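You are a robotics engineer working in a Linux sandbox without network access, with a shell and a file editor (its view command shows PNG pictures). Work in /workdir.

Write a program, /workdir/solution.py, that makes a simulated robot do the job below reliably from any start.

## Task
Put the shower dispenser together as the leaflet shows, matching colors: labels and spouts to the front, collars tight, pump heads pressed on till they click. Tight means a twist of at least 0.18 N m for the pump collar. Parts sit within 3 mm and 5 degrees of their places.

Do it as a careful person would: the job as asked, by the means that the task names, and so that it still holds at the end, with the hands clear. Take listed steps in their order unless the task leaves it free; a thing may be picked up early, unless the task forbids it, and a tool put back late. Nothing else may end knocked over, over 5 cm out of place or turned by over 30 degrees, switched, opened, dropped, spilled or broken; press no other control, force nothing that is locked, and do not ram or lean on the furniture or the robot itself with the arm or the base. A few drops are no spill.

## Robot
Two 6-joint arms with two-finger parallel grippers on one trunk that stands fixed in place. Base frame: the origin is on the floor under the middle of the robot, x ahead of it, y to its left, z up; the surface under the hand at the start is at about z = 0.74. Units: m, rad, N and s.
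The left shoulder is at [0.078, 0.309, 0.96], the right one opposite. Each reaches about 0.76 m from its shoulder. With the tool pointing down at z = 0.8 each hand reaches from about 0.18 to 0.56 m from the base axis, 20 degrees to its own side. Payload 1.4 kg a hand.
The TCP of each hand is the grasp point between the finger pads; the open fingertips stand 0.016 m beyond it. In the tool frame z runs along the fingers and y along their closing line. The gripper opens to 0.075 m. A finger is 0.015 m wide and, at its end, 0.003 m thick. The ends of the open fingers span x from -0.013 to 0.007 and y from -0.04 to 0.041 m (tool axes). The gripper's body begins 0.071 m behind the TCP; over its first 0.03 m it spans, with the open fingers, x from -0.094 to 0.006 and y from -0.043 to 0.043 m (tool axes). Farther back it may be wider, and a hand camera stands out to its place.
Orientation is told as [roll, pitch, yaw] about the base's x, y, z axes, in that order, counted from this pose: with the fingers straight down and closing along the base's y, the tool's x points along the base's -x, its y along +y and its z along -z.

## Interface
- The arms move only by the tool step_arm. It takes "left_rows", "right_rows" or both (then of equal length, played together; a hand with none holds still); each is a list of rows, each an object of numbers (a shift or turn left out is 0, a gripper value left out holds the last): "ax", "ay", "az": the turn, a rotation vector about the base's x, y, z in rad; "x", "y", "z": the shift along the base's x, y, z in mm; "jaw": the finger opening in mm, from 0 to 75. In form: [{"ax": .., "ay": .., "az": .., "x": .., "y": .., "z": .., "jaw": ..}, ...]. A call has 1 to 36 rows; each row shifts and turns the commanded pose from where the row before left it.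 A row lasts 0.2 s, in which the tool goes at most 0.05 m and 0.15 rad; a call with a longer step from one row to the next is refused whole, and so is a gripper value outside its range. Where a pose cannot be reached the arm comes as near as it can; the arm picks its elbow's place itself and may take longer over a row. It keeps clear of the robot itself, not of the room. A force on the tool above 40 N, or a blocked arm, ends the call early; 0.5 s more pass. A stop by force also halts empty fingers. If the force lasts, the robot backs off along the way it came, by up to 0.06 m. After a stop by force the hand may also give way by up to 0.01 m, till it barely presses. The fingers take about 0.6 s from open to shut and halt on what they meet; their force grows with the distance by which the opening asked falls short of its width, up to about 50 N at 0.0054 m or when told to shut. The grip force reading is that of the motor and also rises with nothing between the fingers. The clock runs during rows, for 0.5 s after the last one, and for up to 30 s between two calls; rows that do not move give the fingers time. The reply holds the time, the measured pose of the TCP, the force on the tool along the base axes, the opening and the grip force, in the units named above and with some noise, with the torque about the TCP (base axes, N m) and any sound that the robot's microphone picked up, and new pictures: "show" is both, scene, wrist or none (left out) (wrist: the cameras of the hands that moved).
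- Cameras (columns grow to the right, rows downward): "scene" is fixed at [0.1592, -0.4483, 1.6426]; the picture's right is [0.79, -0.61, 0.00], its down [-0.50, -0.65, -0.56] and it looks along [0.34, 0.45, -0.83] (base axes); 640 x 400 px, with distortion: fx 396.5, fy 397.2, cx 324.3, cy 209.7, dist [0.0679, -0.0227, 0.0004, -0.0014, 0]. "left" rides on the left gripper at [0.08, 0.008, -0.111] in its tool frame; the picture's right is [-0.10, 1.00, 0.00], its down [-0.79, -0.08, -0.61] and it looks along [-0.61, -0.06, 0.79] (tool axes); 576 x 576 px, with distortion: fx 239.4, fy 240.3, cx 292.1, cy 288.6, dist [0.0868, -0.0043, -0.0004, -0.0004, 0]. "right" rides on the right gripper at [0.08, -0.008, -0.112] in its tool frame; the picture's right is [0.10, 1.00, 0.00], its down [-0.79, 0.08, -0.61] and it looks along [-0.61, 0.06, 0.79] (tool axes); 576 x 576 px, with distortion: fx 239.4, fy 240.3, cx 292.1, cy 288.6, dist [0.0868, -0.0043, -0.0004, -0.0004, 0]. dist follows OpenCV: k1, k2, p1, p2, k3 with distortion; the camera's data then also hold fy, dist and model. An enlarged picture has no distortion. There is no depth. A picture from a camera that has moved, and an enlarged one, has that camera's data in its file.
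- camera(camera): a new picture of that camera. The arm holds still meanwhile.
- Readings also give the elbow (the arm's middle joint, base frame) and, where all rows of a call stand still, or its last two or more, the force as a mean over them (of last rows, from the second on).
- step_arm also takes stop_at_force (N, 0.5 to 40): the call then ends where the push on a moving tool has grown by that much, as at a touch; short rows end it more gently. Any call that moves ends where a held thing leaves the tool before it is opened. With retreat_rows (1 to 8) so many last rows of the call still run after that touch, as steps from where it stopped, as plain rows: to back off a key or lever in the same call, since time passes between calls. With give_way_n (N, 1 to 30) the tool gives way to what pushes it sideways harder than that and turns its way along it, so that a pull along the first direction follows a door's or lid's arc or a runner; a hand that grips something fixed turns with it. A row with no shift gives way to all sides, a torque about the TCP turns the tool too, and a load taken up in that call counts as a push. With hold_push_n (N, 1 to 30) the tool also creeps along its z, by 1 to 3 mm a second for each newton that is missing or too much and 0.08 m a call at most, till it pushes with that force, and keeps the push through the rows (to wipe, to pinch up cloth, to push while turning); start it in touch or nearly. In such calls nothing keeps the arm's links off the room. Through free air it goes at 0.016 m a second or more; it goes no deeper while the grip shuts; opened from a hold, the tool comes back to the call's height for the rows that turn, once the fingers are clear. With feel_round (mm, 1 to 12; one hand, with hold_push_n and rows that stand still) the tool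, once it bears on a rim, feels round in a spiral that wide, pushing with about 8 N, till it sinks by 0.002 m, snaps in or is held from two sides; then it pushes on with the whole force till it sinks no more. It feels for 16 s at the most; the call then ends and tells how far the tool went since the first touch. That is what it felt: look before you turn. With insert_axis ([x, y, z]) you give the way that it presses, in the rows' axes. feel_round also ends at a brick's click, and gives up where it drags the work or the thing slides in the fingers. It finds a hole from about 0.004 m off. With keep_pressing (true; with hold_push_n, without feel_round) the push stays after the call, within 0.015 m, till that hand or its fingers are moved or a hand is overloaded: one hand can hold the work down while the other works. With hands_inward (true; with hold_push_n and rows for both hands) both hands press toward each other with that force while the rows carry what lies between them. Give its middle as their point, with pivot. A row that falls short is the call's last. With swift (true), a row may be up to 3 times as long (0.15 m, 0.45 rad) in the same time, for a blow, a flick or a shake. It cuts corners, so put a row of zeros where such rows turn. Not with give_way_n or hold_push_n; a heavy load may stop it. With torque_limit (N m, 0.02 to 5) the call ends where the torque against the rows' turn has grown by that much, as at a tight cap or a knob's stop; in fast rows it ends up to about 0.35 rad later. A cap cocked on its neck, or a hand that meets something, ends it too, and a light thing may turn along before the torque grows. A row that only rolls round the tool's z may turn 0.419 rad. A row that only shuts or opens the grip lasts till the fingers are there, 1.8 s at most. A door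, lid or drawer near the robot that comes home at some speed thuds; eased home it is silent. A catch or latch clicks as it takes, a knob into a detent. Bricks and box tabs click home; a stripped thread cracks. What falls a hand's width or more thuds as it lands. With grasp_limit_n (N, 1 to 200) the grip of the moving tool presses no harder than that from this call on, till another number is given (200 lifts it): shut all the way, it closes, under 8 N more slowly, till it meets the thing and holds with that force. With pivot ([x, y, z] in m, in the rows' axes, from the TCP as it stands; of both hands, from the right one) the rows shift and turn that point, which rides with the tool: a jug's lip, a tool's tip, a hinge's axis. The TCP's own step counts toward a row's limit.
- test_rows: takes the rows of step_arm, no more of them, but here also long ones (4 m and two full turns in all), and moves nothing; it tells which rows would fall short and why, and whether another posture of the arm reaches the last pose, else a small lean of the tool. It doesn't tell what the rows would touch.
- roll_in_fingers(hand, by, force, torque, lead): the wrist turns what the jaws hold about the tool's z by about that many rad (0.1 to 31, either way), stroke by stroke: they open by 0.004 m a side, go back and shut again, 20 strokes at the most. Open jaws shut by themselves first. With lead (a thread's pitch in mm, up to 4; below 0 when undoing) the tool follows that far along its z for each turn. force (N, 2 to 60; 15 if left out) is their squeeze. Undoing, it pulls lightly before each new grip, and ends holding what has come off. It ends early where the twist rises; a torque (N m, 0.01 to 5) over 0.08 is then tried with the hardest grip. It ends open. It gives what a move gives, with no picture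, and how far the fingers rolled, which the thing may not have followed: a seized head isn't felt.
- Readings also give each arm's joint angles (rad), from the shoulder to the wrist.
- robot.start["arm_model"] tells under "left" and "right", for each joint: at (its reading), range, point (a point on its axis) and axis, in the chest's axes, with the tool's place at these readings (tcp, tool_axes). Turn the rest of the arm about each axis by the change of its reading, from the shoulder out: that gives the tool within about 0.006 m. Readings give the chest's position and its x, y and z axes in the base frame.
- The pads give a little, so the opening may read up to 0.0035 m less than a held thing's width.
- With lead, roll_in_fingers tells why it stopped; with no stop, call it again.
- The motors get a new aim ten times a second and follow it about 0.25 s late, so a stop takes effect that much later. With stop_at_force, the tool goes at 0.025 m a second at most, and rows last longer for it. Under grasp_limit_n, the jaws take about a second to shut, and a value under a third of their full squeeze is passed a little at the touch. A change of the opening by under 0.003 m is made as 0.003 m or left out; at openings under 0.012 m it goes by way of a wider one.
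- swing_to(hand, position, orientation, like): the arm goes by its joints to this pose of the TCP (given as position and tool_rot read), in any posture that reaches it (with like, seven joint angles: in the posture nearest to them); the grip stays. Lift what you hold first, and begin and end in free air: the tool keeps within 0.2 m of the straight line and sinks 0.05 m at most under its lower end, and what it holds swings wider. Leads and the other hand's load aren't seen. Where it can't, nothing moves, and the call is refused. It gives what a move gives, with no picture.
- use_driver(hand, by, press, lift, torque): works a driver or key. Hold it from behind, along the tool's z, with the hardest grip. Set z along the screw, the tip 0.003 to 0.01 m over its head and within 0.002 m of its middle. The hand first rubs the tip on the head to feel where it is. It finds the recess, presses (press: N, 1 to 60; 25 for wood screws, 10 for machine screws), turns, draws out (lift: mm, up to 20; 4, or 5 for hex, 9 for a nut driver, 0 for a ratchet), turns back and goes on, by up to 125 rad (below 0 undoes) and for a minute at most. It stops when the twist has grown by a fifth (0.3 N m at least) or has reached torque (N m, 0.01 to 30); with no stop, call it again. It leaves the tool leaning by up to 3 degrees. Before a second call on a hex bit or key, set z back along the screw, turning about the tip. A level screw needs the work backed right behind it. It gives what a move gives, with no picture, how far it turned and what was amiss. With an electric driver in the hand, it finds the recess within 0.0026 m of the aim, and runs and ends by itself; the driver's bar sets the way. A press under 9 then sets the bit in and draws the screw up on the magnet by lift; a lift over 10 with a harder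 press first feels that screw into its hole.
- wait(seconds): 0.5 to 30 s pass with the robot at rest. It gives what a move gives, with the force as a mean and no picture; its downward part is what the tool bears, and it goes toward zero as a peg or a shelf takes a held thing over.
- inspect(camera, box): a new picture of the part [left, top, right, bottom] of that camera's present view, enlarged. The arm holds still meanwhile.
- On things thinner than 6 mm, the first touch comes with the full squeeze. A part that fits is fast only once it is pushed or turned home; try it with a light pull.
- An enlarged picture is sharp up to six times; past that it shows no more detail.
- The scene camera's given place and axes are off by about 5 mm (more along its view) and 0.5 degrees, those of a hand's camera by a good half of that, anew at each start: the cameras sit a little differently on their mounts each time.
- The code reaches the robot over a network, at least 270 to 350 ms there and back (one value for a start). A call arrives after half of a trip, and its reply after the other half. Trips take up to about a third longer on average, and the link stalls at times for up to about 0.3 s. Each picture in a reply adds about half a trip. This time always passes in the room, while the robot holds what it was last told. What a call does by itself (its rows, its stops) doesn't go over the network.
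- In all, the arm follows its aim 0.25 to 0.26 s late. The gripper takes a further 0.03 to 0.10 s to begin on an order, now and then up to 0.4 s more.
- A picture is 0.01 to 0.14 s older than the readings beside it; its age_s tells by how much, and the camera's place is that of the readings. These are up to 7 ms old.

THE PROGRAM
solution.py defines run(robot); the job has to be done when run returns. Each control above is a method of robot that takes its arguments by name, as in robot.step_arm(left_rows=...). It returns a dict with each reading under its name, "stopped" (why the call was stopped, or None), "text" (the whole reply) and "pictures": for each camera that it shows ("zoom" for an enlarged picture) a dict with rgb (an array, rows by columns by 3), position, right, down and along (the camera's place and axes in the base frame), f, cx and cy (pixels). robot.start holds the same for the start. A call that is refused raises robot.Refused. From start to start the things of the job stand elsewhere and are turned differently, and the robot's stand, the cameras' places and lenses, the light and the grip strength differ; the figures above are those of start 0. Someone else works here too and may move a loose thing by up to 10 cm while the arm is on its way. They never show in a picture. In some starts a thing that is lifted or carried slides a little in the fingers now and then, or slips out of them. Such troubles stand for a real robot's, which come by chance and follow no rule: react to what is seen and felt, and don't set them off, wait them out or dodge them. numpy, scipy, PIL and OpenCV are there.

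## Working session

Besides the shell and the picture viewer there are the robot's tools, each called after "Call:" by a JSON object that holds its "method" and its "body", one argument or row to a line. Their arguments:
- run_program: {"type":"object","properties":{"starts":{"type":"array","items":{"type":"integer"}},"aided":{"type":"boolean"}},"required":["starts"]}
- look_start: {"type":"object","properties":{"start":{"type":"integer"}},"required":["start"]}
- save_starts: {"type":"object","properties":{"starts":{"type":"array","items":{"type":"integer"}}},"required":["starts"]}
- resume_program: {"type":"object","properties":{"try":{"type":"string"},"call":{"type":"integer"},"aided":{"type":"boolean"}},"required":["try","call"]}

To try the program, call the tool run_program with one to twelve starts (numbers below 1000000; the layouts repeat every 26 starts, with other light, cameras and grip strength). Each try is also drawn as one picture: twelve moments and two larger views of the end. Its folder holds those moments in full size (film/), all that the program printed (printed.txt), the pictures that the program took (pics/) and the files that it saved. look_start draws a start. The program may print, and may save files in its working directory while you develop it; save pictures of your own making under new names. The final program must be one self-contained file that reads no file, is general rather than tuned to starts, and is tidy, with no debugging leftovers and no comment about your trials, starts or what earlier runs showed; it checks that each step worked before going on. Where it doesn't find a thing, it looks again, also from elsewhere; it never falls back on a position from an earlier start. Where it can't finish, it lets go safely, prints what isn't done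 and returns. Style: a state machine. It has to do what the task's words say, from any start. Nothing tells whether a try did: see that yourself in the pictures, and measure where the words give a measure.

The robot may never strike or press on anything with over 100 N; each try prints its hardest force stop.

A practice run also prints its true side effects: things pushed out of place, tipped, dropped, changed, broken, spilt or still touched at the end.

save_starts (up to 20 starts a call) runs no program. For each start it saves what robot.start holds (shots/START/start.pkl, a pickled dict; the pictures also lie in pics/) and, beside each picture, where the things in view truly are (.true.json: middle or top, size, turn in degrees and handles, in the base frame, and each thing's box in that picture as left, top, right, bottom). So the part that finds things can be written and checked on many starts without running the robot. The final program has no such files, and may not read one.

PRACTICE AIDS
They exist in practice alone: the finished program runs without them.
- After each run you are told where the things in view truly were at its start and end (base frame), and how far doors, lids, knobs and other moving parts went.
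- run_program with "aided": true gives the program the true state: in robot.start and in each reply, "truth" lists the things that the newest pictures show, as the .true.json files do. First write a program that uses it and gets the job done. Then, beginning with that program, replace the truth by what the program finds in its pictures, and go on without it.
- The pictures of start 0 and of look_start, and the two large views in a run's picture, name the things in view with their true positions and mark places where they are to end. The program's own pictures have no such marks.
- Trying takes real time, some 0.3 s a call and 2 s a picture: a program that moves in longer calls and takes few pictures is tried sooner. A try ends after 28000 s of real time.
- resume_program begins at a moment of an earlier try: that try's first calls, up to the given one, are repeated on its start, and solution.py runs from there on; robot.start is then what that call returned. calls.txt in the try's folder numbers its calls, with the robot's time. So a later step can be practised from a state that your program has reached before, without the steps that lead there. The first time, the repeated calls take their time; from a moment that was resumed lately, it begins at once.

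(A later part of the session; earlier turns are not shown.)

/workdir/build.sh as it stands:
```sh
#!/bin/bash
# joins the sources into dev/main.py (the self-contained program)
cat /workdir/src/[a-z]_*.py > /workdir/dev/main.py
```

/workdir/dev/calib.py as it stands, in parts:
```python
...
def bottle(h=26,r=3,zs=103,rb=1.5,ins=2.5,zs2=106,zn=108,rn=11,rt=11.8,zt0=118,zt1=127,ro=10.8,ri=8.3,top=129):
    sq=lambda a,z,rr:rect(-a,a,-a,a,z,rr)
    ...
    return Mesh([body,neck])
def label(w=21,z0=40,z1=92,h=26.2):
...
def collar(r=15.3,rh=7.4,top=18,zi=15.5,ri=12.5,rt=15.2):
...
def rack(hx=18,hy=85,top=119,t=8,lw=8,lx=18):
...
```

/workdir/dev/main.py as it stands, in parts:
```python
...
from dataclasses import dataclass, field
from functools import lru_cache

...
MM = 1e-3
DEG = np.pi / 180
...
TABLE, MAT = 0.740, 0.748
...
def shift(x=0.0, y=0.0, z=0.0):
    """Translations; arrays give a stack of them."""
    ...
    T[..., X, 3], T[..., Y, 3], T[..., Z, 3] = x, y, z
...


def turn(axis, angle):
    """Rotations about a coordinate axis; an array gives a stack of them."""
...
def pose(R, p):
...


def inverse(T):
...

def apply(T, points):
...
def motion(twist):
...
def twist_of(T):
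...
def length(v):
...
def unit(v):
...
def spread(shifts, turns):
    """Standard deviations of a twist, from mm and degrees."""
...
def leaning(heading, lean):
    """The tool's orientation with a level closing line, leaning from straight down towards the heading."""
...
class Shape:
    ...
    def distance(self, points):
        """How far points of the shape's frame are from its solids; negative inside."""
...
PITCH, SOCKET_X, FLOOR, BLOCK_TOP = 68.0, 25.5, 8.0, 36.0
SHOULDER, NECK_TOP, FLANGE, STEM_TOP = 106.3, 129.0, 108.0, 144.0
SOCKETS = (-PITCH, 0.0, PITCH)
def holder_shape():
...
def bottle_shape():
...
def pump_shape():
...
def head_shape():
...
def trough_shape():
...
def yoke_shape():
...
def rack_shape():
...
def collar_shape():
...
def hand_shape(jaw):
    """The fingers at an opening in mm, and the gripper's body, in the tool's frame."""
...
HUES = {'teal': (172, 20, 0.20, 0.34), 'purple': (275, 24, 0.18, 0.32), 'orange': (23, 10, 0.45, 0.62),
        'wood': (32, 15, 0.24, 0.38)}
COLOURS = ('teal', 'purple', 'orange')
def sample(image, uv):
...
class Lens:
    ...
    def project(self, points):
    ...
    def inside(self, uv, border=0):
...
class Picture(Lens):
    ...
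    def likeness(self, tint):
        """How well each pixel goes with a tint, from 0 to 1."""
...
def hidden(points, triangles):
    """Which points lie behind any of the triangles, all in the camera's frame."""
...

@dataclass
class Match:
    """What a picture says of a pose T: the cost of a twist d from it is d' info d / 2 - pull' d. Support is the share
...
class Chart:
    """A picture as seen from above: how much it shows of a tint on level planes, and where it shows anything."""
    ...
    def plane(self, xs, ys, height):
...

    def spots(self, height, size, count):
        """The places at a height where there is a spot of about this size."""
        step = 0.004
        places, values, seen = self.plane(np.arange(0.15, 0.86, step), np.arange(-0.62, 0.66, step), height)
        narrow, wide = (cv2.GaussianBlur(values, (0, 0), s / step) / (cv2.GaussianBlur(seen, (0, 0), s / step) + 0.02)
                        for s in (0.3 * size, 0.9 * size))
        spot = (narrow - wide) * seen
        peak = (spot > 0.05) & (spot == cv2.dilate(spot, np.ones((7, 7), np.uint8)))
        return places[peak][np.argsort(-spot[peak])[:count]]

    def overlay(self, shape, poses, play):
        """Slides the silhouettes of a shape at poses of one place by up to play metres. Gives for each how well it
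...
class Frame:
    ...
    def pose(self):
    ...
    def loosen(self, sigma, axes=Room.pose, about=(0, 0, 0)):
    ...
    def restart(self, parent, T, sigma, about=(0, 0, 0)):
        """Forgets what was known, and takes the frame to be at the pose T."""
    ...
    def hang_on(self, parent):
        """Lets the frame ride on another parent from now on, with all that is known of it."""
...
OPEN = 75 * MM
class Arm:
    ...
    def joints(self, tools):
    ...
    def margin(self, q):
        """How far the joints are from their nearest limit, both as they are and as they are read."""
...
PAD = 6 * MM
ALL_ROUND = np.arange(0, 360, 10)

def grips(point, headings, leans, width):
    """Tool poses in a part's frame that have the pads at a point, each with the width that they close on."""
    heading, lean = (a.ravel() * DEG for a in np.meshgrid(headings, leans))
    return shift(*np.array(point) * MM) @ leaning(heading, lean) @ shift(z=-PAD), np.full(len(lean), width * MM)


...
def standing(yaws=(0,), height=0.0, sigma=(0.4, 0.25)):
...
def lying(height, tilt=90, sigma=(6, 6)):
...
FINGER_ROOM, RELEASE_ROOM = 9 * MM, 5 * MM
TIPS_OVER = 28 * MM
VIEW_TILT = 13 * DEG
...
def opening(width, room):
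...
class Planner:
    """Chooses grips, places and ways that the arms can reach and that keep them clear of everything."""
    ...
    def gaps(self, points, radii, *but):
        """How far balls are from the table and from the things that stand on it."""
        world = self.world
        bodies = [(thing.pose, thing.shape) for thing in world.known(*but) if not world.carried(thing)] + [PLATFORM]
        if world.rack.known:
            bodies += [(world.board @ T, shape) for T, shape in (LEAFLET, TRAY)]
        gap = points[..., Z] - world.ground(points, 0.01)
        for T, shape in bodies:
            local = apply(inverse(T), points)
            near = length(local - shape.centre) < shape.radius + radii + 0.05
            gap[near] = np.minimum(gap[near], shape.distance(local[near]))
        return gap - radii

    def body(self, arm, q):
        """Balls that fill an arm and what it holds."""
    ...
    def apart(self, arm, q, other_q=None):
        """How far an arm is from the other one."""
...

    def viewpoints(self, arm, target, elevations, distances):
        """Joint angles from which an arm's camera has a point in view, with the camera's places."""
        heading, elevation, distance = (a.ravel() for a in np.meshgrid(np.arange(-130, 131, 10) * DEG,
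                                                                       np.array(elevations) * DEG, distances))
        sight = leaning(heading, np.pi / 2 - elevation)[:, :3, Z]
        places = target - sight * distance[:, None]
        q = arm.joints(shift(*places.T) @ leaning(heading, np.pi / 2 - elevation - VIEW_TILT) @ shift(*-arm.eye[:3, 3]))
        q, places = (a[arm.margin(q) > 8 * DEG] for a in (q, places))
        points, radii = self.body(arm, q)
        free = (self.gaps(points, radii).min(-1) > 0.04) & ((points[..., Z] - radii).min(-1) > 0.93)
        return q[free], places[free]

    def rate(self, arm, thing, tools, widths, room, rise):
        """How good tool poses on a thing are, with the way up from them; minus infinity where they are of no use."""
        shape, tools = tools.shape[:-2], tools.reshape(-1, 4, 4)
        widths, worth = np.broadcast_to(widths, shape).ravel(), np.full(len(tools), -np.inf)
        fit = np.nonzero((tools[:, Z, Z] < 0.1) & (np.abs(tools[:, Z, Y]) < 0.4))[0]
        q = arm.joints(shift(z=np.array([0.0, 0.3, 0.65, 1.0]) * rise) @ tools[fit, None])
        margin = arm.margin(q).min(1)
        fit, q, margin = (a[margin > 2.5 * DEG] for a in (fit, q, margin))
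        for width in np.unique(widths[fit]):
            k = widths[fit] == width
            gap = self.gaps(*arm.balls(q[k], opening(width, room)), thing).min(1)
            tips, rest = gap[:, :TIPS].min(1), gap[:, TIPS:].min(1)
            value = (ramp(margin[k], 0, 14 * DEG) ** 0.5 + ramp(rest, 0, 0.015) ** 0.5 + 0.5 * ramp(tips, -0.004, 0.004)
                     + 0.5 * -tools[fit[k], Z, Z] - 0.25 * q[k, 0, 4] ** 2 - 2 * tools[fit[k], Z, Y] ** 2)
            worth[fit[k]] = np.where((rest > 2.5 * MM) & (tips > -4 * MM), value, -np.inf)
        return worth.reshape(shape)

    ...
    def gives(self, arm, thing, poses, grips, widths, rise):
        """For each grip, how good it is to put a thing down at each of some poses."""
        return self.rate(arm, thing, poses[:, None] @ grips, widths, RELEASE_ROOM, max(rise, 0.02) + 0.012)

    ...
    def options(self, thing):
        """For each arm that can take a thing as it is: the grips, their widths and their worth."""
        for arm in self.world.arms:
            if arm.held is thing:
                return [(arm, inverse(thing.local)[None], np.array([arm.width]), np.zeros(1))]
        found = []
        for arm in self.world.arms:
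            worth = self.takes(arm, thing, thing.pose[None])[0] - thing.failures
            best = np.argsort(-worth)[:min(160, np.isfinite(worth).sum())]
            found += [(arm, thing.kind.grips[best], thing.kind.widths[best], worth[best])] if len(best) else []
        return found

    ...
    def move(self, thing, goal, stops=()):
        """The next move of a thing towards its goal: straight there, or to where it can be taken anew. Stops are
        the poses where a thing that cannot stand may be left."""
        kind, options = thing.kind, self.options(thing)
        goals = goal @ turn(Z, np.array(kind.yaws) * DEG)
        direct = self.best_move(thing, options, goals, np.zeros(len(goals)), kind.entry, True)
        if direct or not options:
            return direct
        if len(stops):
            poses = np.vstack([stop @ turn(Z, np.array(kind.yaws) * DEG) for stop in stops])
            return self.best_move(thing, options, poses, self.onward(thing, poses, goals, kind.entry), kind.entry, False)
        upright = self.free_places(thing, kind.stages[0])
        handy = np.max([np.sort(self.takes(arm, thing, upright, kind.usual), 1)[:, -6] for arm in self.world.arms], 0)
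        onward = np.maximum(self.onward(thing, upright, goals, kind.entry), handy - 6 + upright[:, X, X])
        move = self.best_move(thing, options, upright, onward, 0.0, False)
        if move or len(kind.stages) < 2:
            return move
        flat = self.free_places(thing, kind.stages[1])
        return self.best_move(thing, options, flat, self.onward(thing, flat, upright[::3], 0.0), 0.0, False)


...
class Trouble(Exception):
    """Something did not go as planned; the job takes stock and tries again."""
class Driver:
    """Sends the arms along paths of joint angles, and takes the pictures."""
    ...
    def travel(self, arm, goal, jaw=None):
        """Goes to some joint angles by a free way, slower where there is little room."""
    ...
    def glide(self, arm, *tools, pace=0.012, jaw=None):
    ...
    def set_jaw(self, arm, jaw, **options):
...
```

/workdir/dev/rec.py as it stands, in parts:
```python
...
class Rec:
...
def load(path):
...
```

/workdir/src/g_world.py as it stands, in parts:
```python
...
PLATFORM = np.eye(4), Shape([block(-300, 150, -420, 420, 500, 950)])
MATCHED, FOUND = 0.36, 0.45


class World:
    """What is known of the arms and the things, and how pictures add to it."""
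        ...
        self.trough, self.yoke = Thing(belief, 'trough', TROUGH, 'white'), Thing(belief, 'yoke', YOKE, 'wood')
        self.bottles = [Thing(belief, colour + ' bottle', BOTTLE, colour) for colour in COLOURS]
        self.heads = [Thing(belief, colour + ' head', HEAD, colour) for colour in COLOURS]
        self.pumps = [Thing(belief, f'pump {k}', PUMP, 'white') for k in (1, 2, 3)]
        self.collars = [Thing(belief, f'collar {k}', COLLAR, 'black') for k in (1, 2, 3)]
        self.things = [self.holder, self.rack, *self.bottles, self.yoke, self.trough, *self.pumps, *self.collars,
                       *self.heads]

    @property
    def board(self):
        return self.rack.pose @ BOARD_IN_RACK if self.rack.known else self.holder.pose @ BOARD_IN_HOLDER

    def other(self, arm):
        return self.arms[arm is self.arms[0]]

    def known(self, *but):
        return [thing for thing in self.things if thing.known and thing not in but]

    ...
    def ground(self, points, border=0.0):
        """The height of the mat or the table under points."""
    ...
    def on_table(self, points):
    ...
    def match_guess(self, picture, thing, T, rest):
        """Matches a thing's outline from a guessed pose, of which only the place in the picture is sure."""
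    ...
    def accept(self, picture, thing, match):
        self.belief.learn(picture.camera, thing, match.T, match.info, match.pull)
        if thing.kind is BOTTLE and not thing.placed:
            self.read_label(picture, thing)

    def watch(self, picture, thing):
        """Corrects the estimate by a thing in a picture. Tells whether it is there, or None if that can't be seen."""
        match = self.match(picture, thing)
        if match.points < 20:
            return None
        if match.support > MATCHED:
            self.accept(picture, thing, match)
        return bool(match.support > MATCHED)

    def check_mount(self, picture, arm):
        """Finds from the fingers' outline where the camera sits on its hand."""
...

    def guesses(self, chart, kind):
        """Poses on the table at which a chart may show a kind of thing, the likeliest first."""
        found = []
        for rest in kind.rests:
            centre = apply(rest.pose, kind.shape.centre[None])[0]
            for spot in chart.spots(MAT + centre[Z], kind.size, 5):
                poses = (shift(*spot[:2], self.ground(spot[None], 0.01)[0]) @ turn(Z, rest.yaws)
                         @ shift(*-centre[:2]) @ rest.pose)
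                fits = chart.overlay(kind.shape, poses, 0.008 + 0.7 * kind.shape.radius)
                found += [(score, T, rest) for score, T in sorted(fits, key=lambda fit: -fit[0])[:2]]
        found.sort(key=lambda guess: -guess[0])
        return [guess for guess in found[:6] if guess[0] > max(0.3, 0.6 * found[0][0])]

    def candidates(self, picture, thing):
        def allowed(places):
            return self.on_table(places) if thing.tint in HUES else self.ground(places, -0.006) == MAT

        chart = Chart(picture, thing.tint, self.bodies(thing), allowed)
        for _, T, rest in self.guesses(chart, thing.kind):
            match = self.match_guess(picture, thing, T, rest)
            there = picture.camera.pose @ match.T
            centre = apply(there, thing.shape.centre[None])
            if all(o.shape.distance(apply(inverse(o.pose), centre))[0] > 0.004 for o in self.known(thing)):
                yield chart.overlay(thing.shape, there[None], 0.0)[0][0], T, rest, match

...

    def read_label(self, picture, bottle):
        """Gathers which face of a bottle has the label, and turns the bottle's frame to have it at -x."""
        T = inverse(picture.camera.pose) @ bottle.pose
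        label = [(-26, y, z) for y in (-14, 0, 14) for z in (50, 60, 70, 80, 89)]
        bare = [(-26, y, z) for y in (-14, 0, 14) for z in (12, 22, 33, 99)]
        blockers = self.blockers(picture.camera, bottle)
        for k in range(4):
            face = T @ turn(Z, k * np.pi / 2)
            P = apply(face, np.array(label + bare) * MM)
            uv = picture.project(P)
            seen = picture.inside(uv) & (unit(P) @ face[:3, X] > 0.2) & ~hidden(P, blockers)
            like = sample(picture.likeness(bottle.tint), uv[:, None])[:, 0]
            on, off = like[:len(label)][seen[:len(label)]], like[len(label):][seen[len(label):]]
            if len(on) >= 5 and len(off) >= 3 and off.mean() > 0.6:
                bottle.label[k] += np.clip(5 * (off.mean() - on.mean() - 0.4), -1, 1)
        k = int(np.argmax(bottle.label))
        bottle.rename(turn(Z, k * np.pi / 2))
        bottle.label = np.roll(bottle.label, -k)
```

View /workdir/v/a.png

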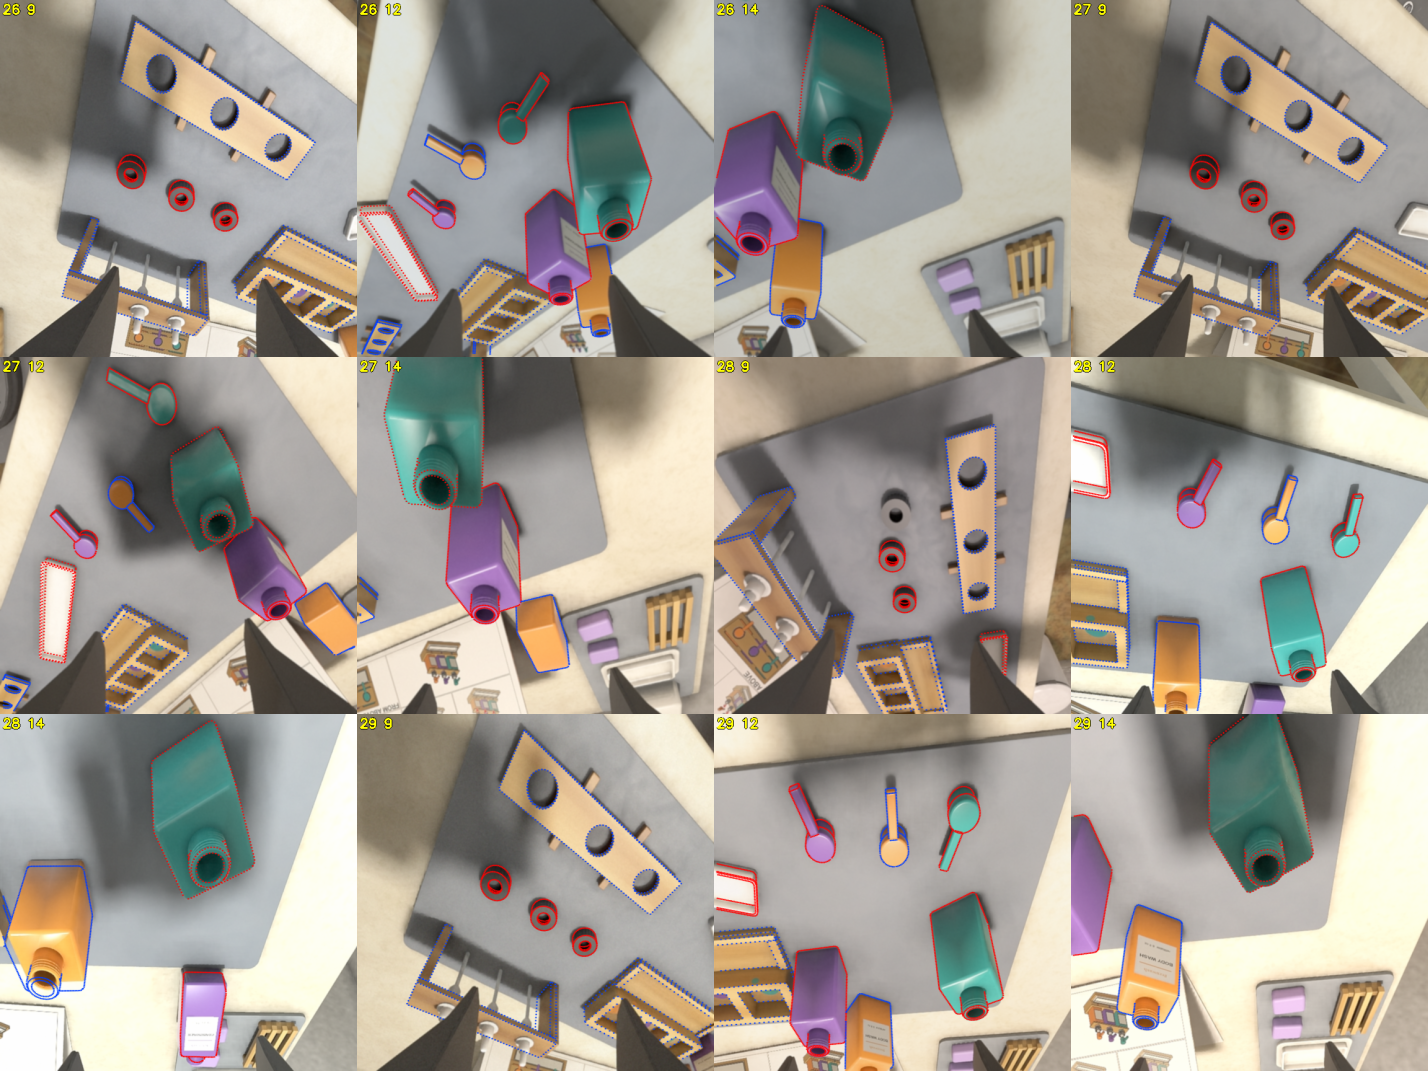

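```bash
cd /workdir; python3 - <<'EOF'
p='/workdir/src/g_world.py';s=open(p).read()
a=s.index("    def candidates(self");b=s.index("    def read_label")
s=s[:a]+'''    def search(self, picture, thing, middle, radius):
        """Looks for a thing on the table round a point. Tells whether it was found."""
        def allowed(places):
            return self.on_table(places) if thing.tint in HUES else self.ground(places, -0.006) == MAT

        chart, best = Chart(picture, thing.tint, self.bodies(thing), allowed), None
        for _, T, rest in self.guesses(chart, thing.kind, middle, radius):
            match = self.match_guess(picture, thing, T, rest)
            there = picture.camera.pose @ match.T
            centre = apply(there, thing.shape.centre[None])
            score = chart.overlay(thing.shape, there[None], 0.0)[0][0]
            free = all(o.shape.distance(apply(inverse(o.pose), centre))[0] > 0.004 for o in self.known(thing))
            whole = picture.inside(picture.project(apply(match.T, thing.shape.points))).mean() > 0.75
            if (free and whole and match.points >= 40 and match.support > thing.kind.support + 0.04 and score > 0.38
                    and (best is None or score + match.support > best[0])):
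                best = score + match.support, T, rest, match
        if best is None:
            return False
        _, T, rest, match = best
        thing.restart(Room, T, rest.sigma, thing.shape.centre)
        thing.known, thing.label = True, np.zeros(4)
        self.accept(picture, thing, match)
        return True

    def read_dots(self, picture):
        """How much of each colour shows on the floor of each socket."""
        spots = np.array([[(SOCKET_X + r * np.cos(a), y + r * np.sin(a), FLOOR) for r in (3, 7, 11) for a in range(6)]
                          for y in SOCKETS]) * MM
        uv = picture.project(apply(inverse(picture.camera.pose) @ self.holder.pose, spots))
        return np.array([(sample(picture.likeness(colour), uv) * picture.inside(uv)).mean(1) for colour in COLOURS])

'''+s[b:]
s=s.replace("def guesses(self, chart, kind):","def guesses(self, chart, kind, middle, radius):").replace("chart.spots(MAT + centre[Z], kind.size, 5)","chart.spots(middle, radius, MAT + centre[Z], kind.size)")
s=s.replace('''        if match.support > MATCHED:
            self.accept(picture, thing, match)
        return bool(match.support > MATCHED)''','''        if match.support > thing.kind.support:
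            self.accept(picture, thing, match)
        return bool(match.support > thing.kind.support)''').replace("match.support > MATCHED","match.support > 0.36").replace("MATCHED, FOUND = 0.36, 0.45\n","")
s=s.replace("BOTTLE and not thing.placed","BOTTLE and thing.parent is not self.holder")
open(p,'w').write(s)
p='/workdir/src/c_vision.py';s=open(p).read()
s=s.replace('''    def spots(self, height, size, count):
        """The places at a height where there is a spot of about this size."""
        step = 0.004
        places, values, seen = self.plane(np.arange(0.15, 0.86, step), np.arange(-0.62, 0.66, step), height)''','''    def spots(self, middle, radius, height, size):
        """The places round a point, at a height, where there is a spot of about this size."""
        step = 0.004
        steps = np.arange(-radius - size, radius + size, step)
        places, values, seen = self.plane(middle[X] + steps, middle[Y] + steps, height)''').replace('''        return places[peak][np.argsort(-spot[peak])[:count]]''','''        peak &= length((places - middle)[..., :2]) < radius
        return places[peak][np.argsort(-spot[peak])[:5]]''')
open(p,'w').write(s)
p='/workdir/src/f_parts.py';s=open(p).read()
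a=s.index("@dataclass\nclass Kind");b=s.index("    @property\n    def centre")
s=s[:a]+'''@dataclass(eq=False)
class Kind:
    """A kind of part."""
    shape: Shape
    size: float                     # of the spot that it makes in a picture
    support: float                  # the share of its outline that a picture has to show
    rests: list                     # the ways in which it may lie, upright first
    holds: list = field(default_factory=list)       # sets of grips, the best first
    yaws: tuple = (0,)              # at which it may be put in its place
    heights: tuple = (0,)           # over its place, in mm, at which it is lined up on the way down
    tolerance: float = 1.0          # how well it has to be lined up, in mm
    lift: float = 0.05              # how far it is lifted straight up

    def __post_init__(self):
        self.entry = self.heights[0] * MM
        if self.holds:
            self.grips, self.widths, self.merits = (np.concatenate(column) for column in zip(*self.holds))
            self.usual = np.nonzero((self.merits == 0) & (self.grips[:, Z, Z] < -0.6))[0][::3]


UPRIGHT, ANY_LEAN = np.arange(-12, 80, 6), np.arange(-135, 180, 7.5)
SQUARE, FULL_TURN = (0, 90, 180, 270), range(0, 360, 20)
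HOLDER = Kind(holder_shape(), 0.12, 0.42, [standing(range(-40, 41, 8), sigma=(0.2, 0.05))])
RACK = Kind(rack_shape(), 0.07, 0.38, [standing(range(-24, 25, 8), sigma=(0.2, 0.05))])
TROUGH = Kind(trough_shape(), 0.06, 0.3, [standing(range(0, 180, 6))],
              [grips((x, 0, 18.5), (90, 270), UPRIGHT, 2) for x in (-19.5, 19.5)], (0, 180), (34, 10), 0.9)
BOTTLE = Kind(bottle_shape(), 0.07, 0.4, [standing(range(0, 90, 10), sigma=(4, 3)), lying(26, sigma=(6, 5)),
                                          lying(14, 72)],
              [grips((0, 0, 123), ALL_ROUND, ANY_LEAN, 24)]
              + [grips((0, 0, z), SQUARE, ANY_LEAN, 52, -0.7) for z in (30, 55, 85)], (0,), (35,), 0.8)
YOKE = Kind(yoke_shape(), 0.06, 0.42, [standing(range(0, 180, 6), 12, (3, 0.4))],
            [grips((0, 0, 9), (90, 270), UPRIGHT, 44)], (0, 180), (29,), 0.8)
PUMP = Kind(pump_shape(), 0.025, 0.25, [lying(2.5, 85, (3, 2))],
            [grips((0, 0, 126), ALL_ROUND, UPRIGHT, 14), grips((0, 0, 93), ALL_ROUND, ANY_LEAN, 14, -3)],
            FULL_TURN, (116, 42), 1.2, 0.125)
COLLAR = Kind(collar_shape(), 0.03, 0.24, [standing()], [grips((0, 0, 15), ALL_ROUND, UPRIGHT, 31)], FULL_TURN,
              (54, 18), 0.8)
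HEAD = Kind(head_shape(), 0.028, 0.42, [standing(range(0, 360, 15))],
            [grips((0, 0, 19), [h for h in ALL_ROUND if abs(np.cos(h * DEG)) > 0.6], UPRIGHT, 25)], (0,), (16,), 0.6)


class Thing(Frame):
    def __init__(self, belief, name, kind, tint):
        super().__init__(belief, Room, np.eye(4), spread(1, 1))
        self.name, self.kind, self.shape, self.tint = name, kind, kind.shape, tint
        self.known = False
        self.label = np.zeros(4)

    @property
    def points(self):
        return apply(self.pose, self.shape.points)

'''+s[b:]
s=s.replace("def grips(point, headings, leans, width):","def grips(point, headings, leans, width, merit=0.0):").replace("""each with the width that they close on.\"\"\"""","""the widths they close on, and their merits.\"\"\"""").replace("    return shift(*np.array(point) * MM) @ leaning(heading, lean) @ shift(z=-PAD), np.full(len(lean), width * MM)","    tools = shift(*np.array(point) * MM) @ leaning(heading, lean) @ shift(z=-PAD)\n    return tools, np.full(len(tools), width * MM), np.full(len(tools), merit)")
open(p,'w').write(s)
p='/workdir/src/h_planner.py';s=open(p).read()
s=s.replace("kind.stages[0]","kind.rests[0]").replace("len(kind.stages) < 2","len(kind.rests) < 2").replace("kind.stages[1]","kind.rests[1]").replace("[0] - thing.failures","[0]").replace("max(rise, 0.02) + 0.012","max(rise, 0.03)")
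s=s.replace('''        if world.rack.known:
            bodies''','''        if world.rack.known or world.holder.known:
            bodies''')
a=s.index("    def viewpoints");b=s.index("    def rate")
s=s[:a]+'''    def viewpoint(self, arm, points, heading, elevation, distance, busy=None):
        """Joint angles from which an arm's camera sees some points, as nearly as can be from the given direction and
        distance. With busy, the arm keeps clear of the other one at these joint angles, the last of them not hiding
        the points."""
        target = points.mean(0)
        a, e, d = (v.ravel() for v in np.meshgrid(np.arange(-120, 121, 10) * DEG, np.arange(16, 75, 8) * DEG,
                                                  (0.26, 0.32, 0.38, 0.44, 0.5)))
        places = target - leaning(a, np.pi / 2 - e)[:, :3, Z] * d[:, None]
        q = arm.joints(shift(*places.T) @ leaning(a, np.pi / 2 - e - VIEW_TILT) @ shift(*-arm.eye[:3, 3]))
        cost = (a - heading) ** 2 + 4 * (e - elevation) ** 2 + 60 * (d - distance) ** 2 + 0.2 * q[:, 4] ** 2
        q, cost = np.vstack([q, arm.q]), np.r_[cost + 0.3, self.view_cost(arm, target, heading, elevation, distance)]
        order = [k for k in np.argsort(cost) if arm.margin(q[k]) > 6 * DEG][:150]
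        q, cost = q[order], cost[order]
        balls, radii = self.body(arm, q)
        free = (self.gaps(balls, radii).min(-1) > 0.04) & (np.abs(balls[..., Y]).max(-1) < 0.56)
        bodies = [(thing.pose, thing.shape) for thing in self.world.known()
                  if thing.shape.distance(apply(inverse(thing.pose), points)).min() > 0.004]
        if busy is not None:
            other = self.world.other(arm)
            free &= self.apart(arm, q, busy) > 0.06
            bodies.append((other.tools(busy[-1]), hand_shape(30)))
        q, cost = q[free][:25], cost[free][:25]
        triangles = np.vstack([apply(T, shape.triangles) for T, shape in bodies] + [np.zeros((0, 3, 3))])
        for k, view in enumerate(inverse(arm.tools(q) @ arm.eye)):
            cost[k] += 4 * hidden(apply(view, points), apply(view, triangles)).mean()
        return q[np.argmin(cost)] if len(q) else None

    @staticmethod
    def view_cost(arm, target, heading, elevation, distance):
        """How far the view that an arm has now is from a wanted one."""
        sight, P = target - arm.camera.pose[:3, 3], apply(inverse(arm.camera.pose), target[None])[0]
        if not (abs(P[X]) < 0.4 * P[Z] and -0.65 * P[Z] < P[Y] < -0.35 * P[Z]):
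            return np.inf
        return ((np.arctan2(sight[Y], sight[X]) - heading) ** 2 + 4 * (np.arcsin(-unit(sight)[Z]) - elevation) ** 2
                + 60 * (length(sight) - distance) ** 2)

'''+s[b:]
open(p,'w').write(s)
EOF
cat > src/j_job.py <<'EOF'
# ------------------------------------------------------------------------------------------------------- the job

REGIONS = np.array([(-0.04, 0.0), (0.01, -0.26), (-0.05, 0.25), (0.13, 0.3), (0.12, 0.0), (-0.08, 0.42), (0.25, 0.42),
                    (-0.1, -0.4), (0.2, -0.38), (-0.12, -0.14), (0.25, 0.14)])
REGION_RADIUS = 0.15
PUMP_SEAT, COLLAR_SEAT, HEAD_SEAT = NECK_TOP - FLANGE, 117.0, 155.0
SQUEEZE = 8 * MM


def disc(middle, radius):
    a = np.arange(8) * np.pi / 4
    return middle + np.c_[radius * np.cos(a), radius * np.sin(a), np.zeros(8)]


@dataclass(eq=False)
class Step:
    """A part, and its place in the frame of the part that bears it."""
    thing: Thing
    support: Thing
    place: np.ndarray
    done: bool = False
    failures: int = 0

    @property
    def goal(self):
        return self.support.pose @ self.place


class Job:
    """The state machine. Each state does its work, checks it and returns the next state."""

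    def __init__(self, robot):
        self.world = World(robot.start)
        self.planner = Planner(self.world)
        self.driver = Driver(robot, self.world, self.planner)
        self.stages, self.step, self.move = [], None, None

    # Looking

    def rest_pose(self, arm):
        return arm.joints(shift(0.27, 0.37 * arm.side, 1.06) @ leaning(0.0, 12 * DEG))

    def go(self, arm, q, jaw=None):
        """Takes an arm to some joint angles; the other one makes way if it has to."""
        other = self.world.other(arm)
        if self.planner.apart(arm, np.linspace(arm.q, q, 8)[1:]).min() < 0.045:
            self.driver.travel(other, self.rest_pose(other))
        self.driver.travel(arm, q, jaw)

    def view(self, arm, points, heading, elevation, distance, busy=None):
        q = self.planner.viewpoint(arm, points, heading, elevation, distance, busy)
        if q is not None and np.abs(q - arm.q).max() > 0.02:
            self.go(arm, q, OPEN)
        return q is not None

    def look(self, arm, points, border, *things):
        """Takes a picture of some points. Tells for each thing whether it is where it is thought to be."""
        picture = self.driver.picture(arm, points, border)
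        return [self.world.watch(picture, thing) for thing in things]

    def scan(self, arm, middle, heading, wanted, radius=REGION_RADIUS):
        """Looks at a part of the table, for the wanted things among others."""
        world = self.world
        if not self.view(arm, disc(middle + [0, 0, 0.02], 0.5 * radius), heading, 62 * DEG, 0.46):
            return None
        picture = self.driver.picture(arm, disc(middle + [0, 0, 0.02], radius + 0.04))
        for thing in world.known():
            if length(thing.centre - middle) < radius + 0.12:
                world.watch(picture, thing)
        for thing in wanted:
            if not thing.known:
                world.search(picture, thing, middle, radius + 0.03)
        return picture

    def find(self, thing, near):
        """Searches the table for a thing, from where it was expected outwards, with both hands' cameras."""
        world = self.world
        thing.known = False
        regions = apply(world.board, np.c_[REGIONS, np.zeros(len(REGIONS))])
        regions = [np.r_[near[:2], MAT], *regions[np.argsort(length(regions - near))]]
        for second in (False, True):
            for middle in regions:
                arm = world.arms[int((middle[Y] < 0) != (second and abs(middle[Y]) < 0.22))]
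                self.scan(arm, middle, arm.side * (0.7 if second and middle[Y] * arm.side > 0.22 else -0.3), [thing])
                if thing.known:
                    return
        raise Trouble(f'the {thing.name} is nowhere to be seen')

    # States

    def survey(self):
        """Finds the holder and the parts, and reads from the dots which bottle goes where."""
        world, (left, right) = self.world, self.world.arms
        for arm in world.arms:
            fingers = apply(arm.pose, np.array([(x, y, z) for x, z in ((0, 0.016), (-0.05, -0.03)) for y in (-0.05, 0.05)]))
            world.check_mount(self.driver.picture(arm, fingers, 0.01), arm)
        for x, y in ((0.5, 0.05), (0.55, -0.1), (0.55, 0.2), (0.4, 0.0)):
            if not world.holder.known:
                self.scan(left, np.array([x, y, MAT]), -0.3, [world.holder], 0.2)
        if not world.holder.known:
            raise Trouble('the holder is nowhere to be seen')
        middles = apply(world.board, np.c_[REGIONS, np.zeros(len(REGIONS))])
        dots = world.read_dots(self.scan(left, middles[0], -0.4, [world.trough]))
        for region, heading in ((2, -0.1), (3, 0.0), (3, -0.8), (3, 0.7)):
            if region == 2 or not all(bottle.label[0] - bottle.label[1:].max() > 0.7 for bottle in world.bottles):
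                self.scan(left, middles[region], heading, world.bottles + world.heads)
        dots += world.read_dots(self.scan(right, middles[0], 0.4, [world.trough]))
        self.scan(right, middles[1], 0.1, [world.rack, world.yoke] + world.collars)
        if not world.rack.known:
            self.find(world.rack, middles[1])
        for pump, y in zip(world.pumps, (0.05, 0.0, -0.05)):
            pump.restart(world.rack, world.rack.pose @ shift(0, y, (119 - FLANGE) * MM), spread([1, 1, 0.3], [1, 1, 0.1]),
                         (0, 0, FLANGE * MM))
            pump.known = True
        self.lay_out(max(permutations(range(3)), key=lambda order: dots[range(3), order].sum()))
        return self.choose

    def lay_out(self, sockets):
        """Lists the leaflet's steps, given the socket of each colour."""
        world, holder = self.world, self.world.holder
        from_left = sorted(range(3), key=lambda k: -sockets[k])
        bottles = [world.bottles[k] for k in from_left]
        collars = sorted(world.collars, key=lambda collar: -collar.centre[Y])
        self.stages = [
            [Step(world.trough, holder, shift(-33.35 * MM, 0, FLOOR * MM))],
            [Step(world.bottles[k], holder, shift(SOCKET_X * MM, SOCKETS[sockets[k]] * MM, FLOOR * MM))
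             for k in from_left[::-1]],
            [Step(world.yoke, holder, shift(SOCKET_X * MM, 0, (FLOOR + SHOULDER) * MM))],
            [Step(pump, bottle, shift(z=PUMP_SEAT * MM)) for pump, bottle in zip(world.pumps, bottles)],
            [Step(collar, bottle, shift(z=COLLAR_SEAT * MM)) for collar, bottle in zip(collars, bottles)],
            [Step(world.heads[k], world.bottles[k], shift(z=HEAD_SEAT * MM)) for k in from_left[::-1]]]

    def choose(self):
        """Picks the next part of the leaflet's present step, and the way to move it."""
        steps = next(([step for step in stage if not step.done] for stage in self.stages
                      if not all(step.done for step in stage)), None)
        if steps is None:
            return None
        steps.sort(key=lambda step: (step.failures, step.thing.tilt > 30 * DEG))
        for self.step in steps:
            if not self.step.thing.known:
                self.find(self.step.thing, self.step.thing.centre)
            self.move = self.planner.move(self.step.thing, self.step.goal)
            if self.move:
                return self.approach
        raise Trouble(f'no grip reaches the {self.step.thing.name}')

    def over(self, thing, grip):
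        """The tool's pose on a thing, and how far above it the fingertips are well over the thing."""
        tool = thing.pose @ grip
        near = thing.points[length((thing.points - tool[:3, 3])[:, :2]) < 0.06]
        return tool, max(near[:, Z].max() - tool[Z, 3], 0.0) + TIPS_OVER

    def approach(self):
        """Puts one hand's camera on watch and the other hand over the part, and sees that the part is still there."""
        world, move, thing = self.world, self.move, self.step.thing
        arm = move.arm
        tool, height = self.over(thing, move.grip)
        if move.final:
            self.post(np.array([arm.joints(shift(z=height) @ tool)]))
        self.go(arm, arm.joints(shift(z=height) @ tool), opening(move.width, FINGER_ROOM + 3 * MM))
        before = thing.pose
        thing.loosen(spread([2, 2, 0.1], [0.1, 0.1, 2]), about=thing.shape.centre)
        bearer = [thing.parent] if isinstance(thing.parent, Thing) else []
        if not self.look(arm, thing.points, 0.02, *bearer, thing)[-1]:
            thing.known = False
            if not world.search(self.driver.picture(arm), thing, apply(before, thing.shape.centre[None])[0], 0.13):
                self.find(thing, apply(before, thing.shape.centre[None])[0])
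            return self.choose
        change = twist_of(inverse(before @ move.grip) @ thing.pose @ move.grip)
        return self.grasp if length(change[:3]) < 0.012 and length(change[3:]) < 12 * DEG else self.choose

    def post(self, also):
        """Sets the idle hand's camera to watch the part's place from the side."""
        move, thing = self.move, self.step.thing
        arm, other = move.arm, self.world.other(move.arm)
        tools = shift(z=np.array([0.0, thing.kind.entry])) @ move.target @ move.grip
        heading = np.arctan2(-tools[0, Y, X], -tools[0, X, X]) + arm.side * 90 * DEG
        spot = apply(move.target, np.array([[0, 0, thing.kind.heights[0] * MM]]))[0]
        self.view(other, disc(spot, 0.012), np.clip(heading, -1.3, 1.3), 30 * DEG, 0.36,
                  np.vstack([also, arm.joints(tools)]))

    def grasp(self):
        """Takes the part, lifts it, and sees how it sits in the fingers."""
        driver, move, thing = self.driver, self.move, self.step.thing
        arm = move.arm
        tool, height = self.over(thing, move.grip)
        driver.glide(arm, shift(z=height - 0.012) @ tool, shift(z=0.004) @ tool, jaw=opening(move.width, FINGER_ROOM))
        self.look(arm, thing.points, 0.01, thing)
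        driver.settle(arm, thing.pose @ move.grip, (0, 0, PAD), 1.2 * MM)
        driver.set_jaw(arm, max(move.width - SQUEEZE, 0.0))
        if not -4.5 * MM < arm.width - move.width < 4 * MM:
            raise Trouble(f'the fingers closed to {arm.width / MM:.0f} mm on the {thing.name}')
        thing.hang_on(arm)
        arm.held = thing
        pad = apply(thing.local @ move.grip, np.array([[0, 0, PAD]]))[0]
        thing.local = shift(y=-pad[Y]) @ thing.local
        thing.loosen(spread([1, 1, 1], 2), arm.pose, apply(move.grip, np.array([[0, 0, PAD]]))[0])
        driver.glide(arm, shift(z=thing.kind.lift) @ arm.pose, pace=0.02)
        if not self.look(arm, thing.points, 0.015, thing)[0]:
            raise Trouble(f'the {thing.name} is not in the hand as it should be')
        return self.carry

    def target(self, height):
        """The tool's pose that has the held part at a height over where it is to go."""
        move, step = self.move, self.step
        target = move.target
        if move.final:
            target = step.goal @ turn(Z, np.arctan2(*(inverse(step.goal) @ target)[[Y, X], X]))
        return shift(z=height) @ target @ inverse(step.thing.local)

    def carry(self):
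        """Takes the part over its place, or over a place where it can be gripped anew."""
        step = self.step
        self.move = move = self.planner.move(step.thing, step.goal)
        if move is None:
            raise Trouble(f'no place can be reached with the {step.thing.name}')
        if move.final:
            self.post(move.arm.q[None])
        self.go(move.arm, move.arm.joints(self.target(step.thing.kind.entry + 0.008 if move.final else 0.03)))
        return self.insert if move.final else self.put_down

    def bearers(self):
        world, step = self.world, self.step
        on_it = [thing for thing in world.known(step.thing) if thing.parent is step.support]
        return [step.support] + ([] if step.thing.kind in (TROUGH, BOTTLE) else on_it)

    def watch_joint(self, *arms):
        """Looks at the held part and at what it goes on. Tells for each camera whether both are seen."""
        thing = self.step.thing
        points = np.vstack([thing.points, apply(self.target(0.0) @ thing.local, thing.shape.points)])
        seen = [self.look(arm, points, 0.02, *self.bearers(), thing) for arm in arms]
        return [any(each[:-1]) and each[-1] for each in seen]

    def insert(self):
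        """Lines the part up under both cameras and lowers it into its place."""
        driver, step, arm = self.driver, self.step, self.move.arm
        thing, kind = step.thing, step.thing.kind
        self.world.holder.loosen(spread([1.5, 1.5, 0], [0, 0, 0.7]))
        thing.loosen(spread(0.5, 0.7), arm.pose, inverse(thing.local)[:3, 3])
        for height in kind.heights:
            for _ in range(4):
                if not any(self.watch_joint(arm, self.world.other(arm))):
                    raise Trouble(f'the {thing.name} or its place is not as expected')
                was = arm.pose
                left = driver.settle(arm, self.target(height * MM), thing.local[:3, 3], kind.tolerance * MM)
                if left < 1.5 * kind.tolerance * MM and length((arm.pose - was)[:3, 3]) < 0.012:
                    break
        driver.glide(arm, self.target(-0.002), pace=0.006)
        return self.release

    def put_down(self):
        arm, thing = self.move.arm, self.step.thing
        self.look(arm, thing.points, 0.015, thing)
        self.driver.glide(arm, self.target(0.008), self.target(-0.003), pace=0.008)
        return self.release

    def release(self):
        driver, move, step = self.driver, self.move, self.step
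        arm, thing = move.arm, step.thing
        thing.hang_on(step.support if move.final else Room)
        arm.held = None
        driver.set_jaw(arm, opening(move.width, RELEASE_ROOM))
        thing.loosen(spread([1.5, 1.5, 3], [1.5, 1.5, 2]), about=thing.shape.centre)
        driver.glide(arm, shift(z=self.over(thing, move.grip)[1]) @ arm.pose, pace=0.015)
        return self.verify

    def verify(self):
        step, arm = self.step, self.move.arm
        if self.move.final:
            for each in (arm, self.world.other(arm)):
                self.look(each, step.thing.points, 0.02, *self.bearers(), step.thing)
            step.done = True
        else:
            self.look(arm, step.thing.points, 0.02, step.thing)
        return self.choose
EOF
sed -i 's/^from functools import lru_cache/from functools import lru_cache\nfrom itertools import permutations/' src/a_geometry.py
cat > dev/harness.py <<'EOF'
"""development wrapper: recording, checkpoints, logging"""
import sys,os,pickle,time,io,traceback
sys.path.insert(0,'/workdir/dev')
import main as M
from main import *
from rec import Rec
np.set_printoptions(precision=2,suppress=True,linewidth=200)
SHARED={k:v for k,v in vars(M).items() if isinstance(v,Kind)}
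SHARED.update({k+'.shape':v.shape for k,v in list(SHARED.items())})
class P(pickle.Pickler):
    def persistent_id(s,o):
        if isinstance(o,Rec) or type(o).__name__=='Mock': return 'robot'
        if isinstance(o,(Kind,Shape)):
            for k,v in SHARED.items():
                if v is o: return k
class U(pickle.Unpickler):
    robot=None
    def persistent_load(s,k): return s.robot if k=='robot' else SHARED[k]
def dumps(o):
    f=io.BytesIO();P(f).dump(o);return f.getvalue()
def loads(b,robot=None):
    u=U(io.BytesIO(b));u.robot=robot;return u.load()
def entries(path):
    with open(path,'rb') as f:
        while True:
            try: yield pickle.load(f)
            except (EOFError,pickle.UnpicklingError): return
class Log:
    def __init__(s,robot): s.robot=robot;s.f=open('log.txt','w');s.ck=open('ck.pkl','wb');s.ov=open('ov.pkl','wb');s.t=0
    def __call__(s,*a):
        s.t=s.robot.last.get('time_s',s.t);print('%d %.0f'%(s.robot.n,s.t),*a,file=s.f,flush=True)
def instrument(job,robot):
    log=Log(robot);job_world=job.world
    watch0,search0,settle0,pic0=World.match,World.search,Driver.settle,Driver.picture
    def match(w,picture,thing):
        m=watch0(w,picture,thing);d=twist_of(inverse(inverse(picture.camera.pose)@thing.pose)@m.T)
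        c=motion(d)[:3]@np.r_[thing.shape.centre,1]-thing.shape.centre
        log('   see',thing.name,'%.2f/%d d=%.1f %.1fdeg'%(m.support,m.points,length(c)*1e3,np.degrees(length(d[3:]))))
        pickle.dump((robot.n,thing.name,m.T,m.support,{t.name:inverse(picture.camera.pose)@t.pose for t in w.known()},[(inverse(picture.camera.pose)@a.pose,a.width) for a in w.arms]),log.ov);log.ov.flush()
        return m
    def search(w,picture,thing,*a):
        r=search0(w,picture,thing,*a);log('   search',thing.name,r,thing.centre.round(3) if r else '');return r
    def settle(d,arm,tool,point,tol,**k):
        n=robot.n;r=settle0(d,arm,tool,point,tol,**k);log('  settle %d calls left %.1f'%(robot.n-n,r*1e3),((arm.pose-tool)@np.r_[point,1])[:3]*1e3);return r
    World.match,World.search,Driver.settle=match,search,settle
    return log
def start(robot,resume=None):
    robot=Rec(robot)
    if resume:
        run,n=resume;e=[e for e in entries(f'/workdir/runs/{run}/ck.pkl') if e[0]==n][-1]
        job=loads(e[2],robot);robot.n=n;state=getattr(job,e[1])
    else: job=Job(robot);state=job.survey
    return robot,job,state,instrument(job,robot)
def checkpoint(job,robot,log,name):
    keep=job.driver.reply;job.driver.reply={k:v for k,v in keep.items() if k!='pictures'}
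    pickle.dump((robot.n,name,dumps(job)),log.ck);log.ck.flush();job.driver.reply=keep
    s,m=job.step,job.move
    log('==',name,s.thing.name if s else '',('%s lean %.0f head %.0f %s'%(m.arm.name,np.degrees(np.arccos(-m.arm.pose[2,2])),np.degrees(np.arctan2(-m.arm.pose[0,1],m.arm.pose[1,1])),'' if m.final else 'STAGE')) if m else '','cpu %.0f'%time.process_time())
EOF
cat > solution.py <<'EOF'
import sys;sys.path.insert(0,'/workdir/dev')
from harness import *
def run(robot):
    robot,job,state,log=start(robot)
    while state:
        checkpoint(job,robot,log,state.__name__)
        if state.__name__=='approach' and job.step.thing.kind is COLLAR: break
        try: state=state()
        except Trouble as t:
            print('TROUBLE',robot.n,t);log('TROUBLE',t);break
        if state and state.__name__=='choose' and job.step and job.step.done:
            s=job.step;print(s.thing.name,(inverse(s.place)@s.thing.local)[:3,3]*1e3,end='; ')
EOF
./build.sh; python3 -c "
import sys;sys.path.insert(0,'dev');import harness"
```

```text
(no output)
```

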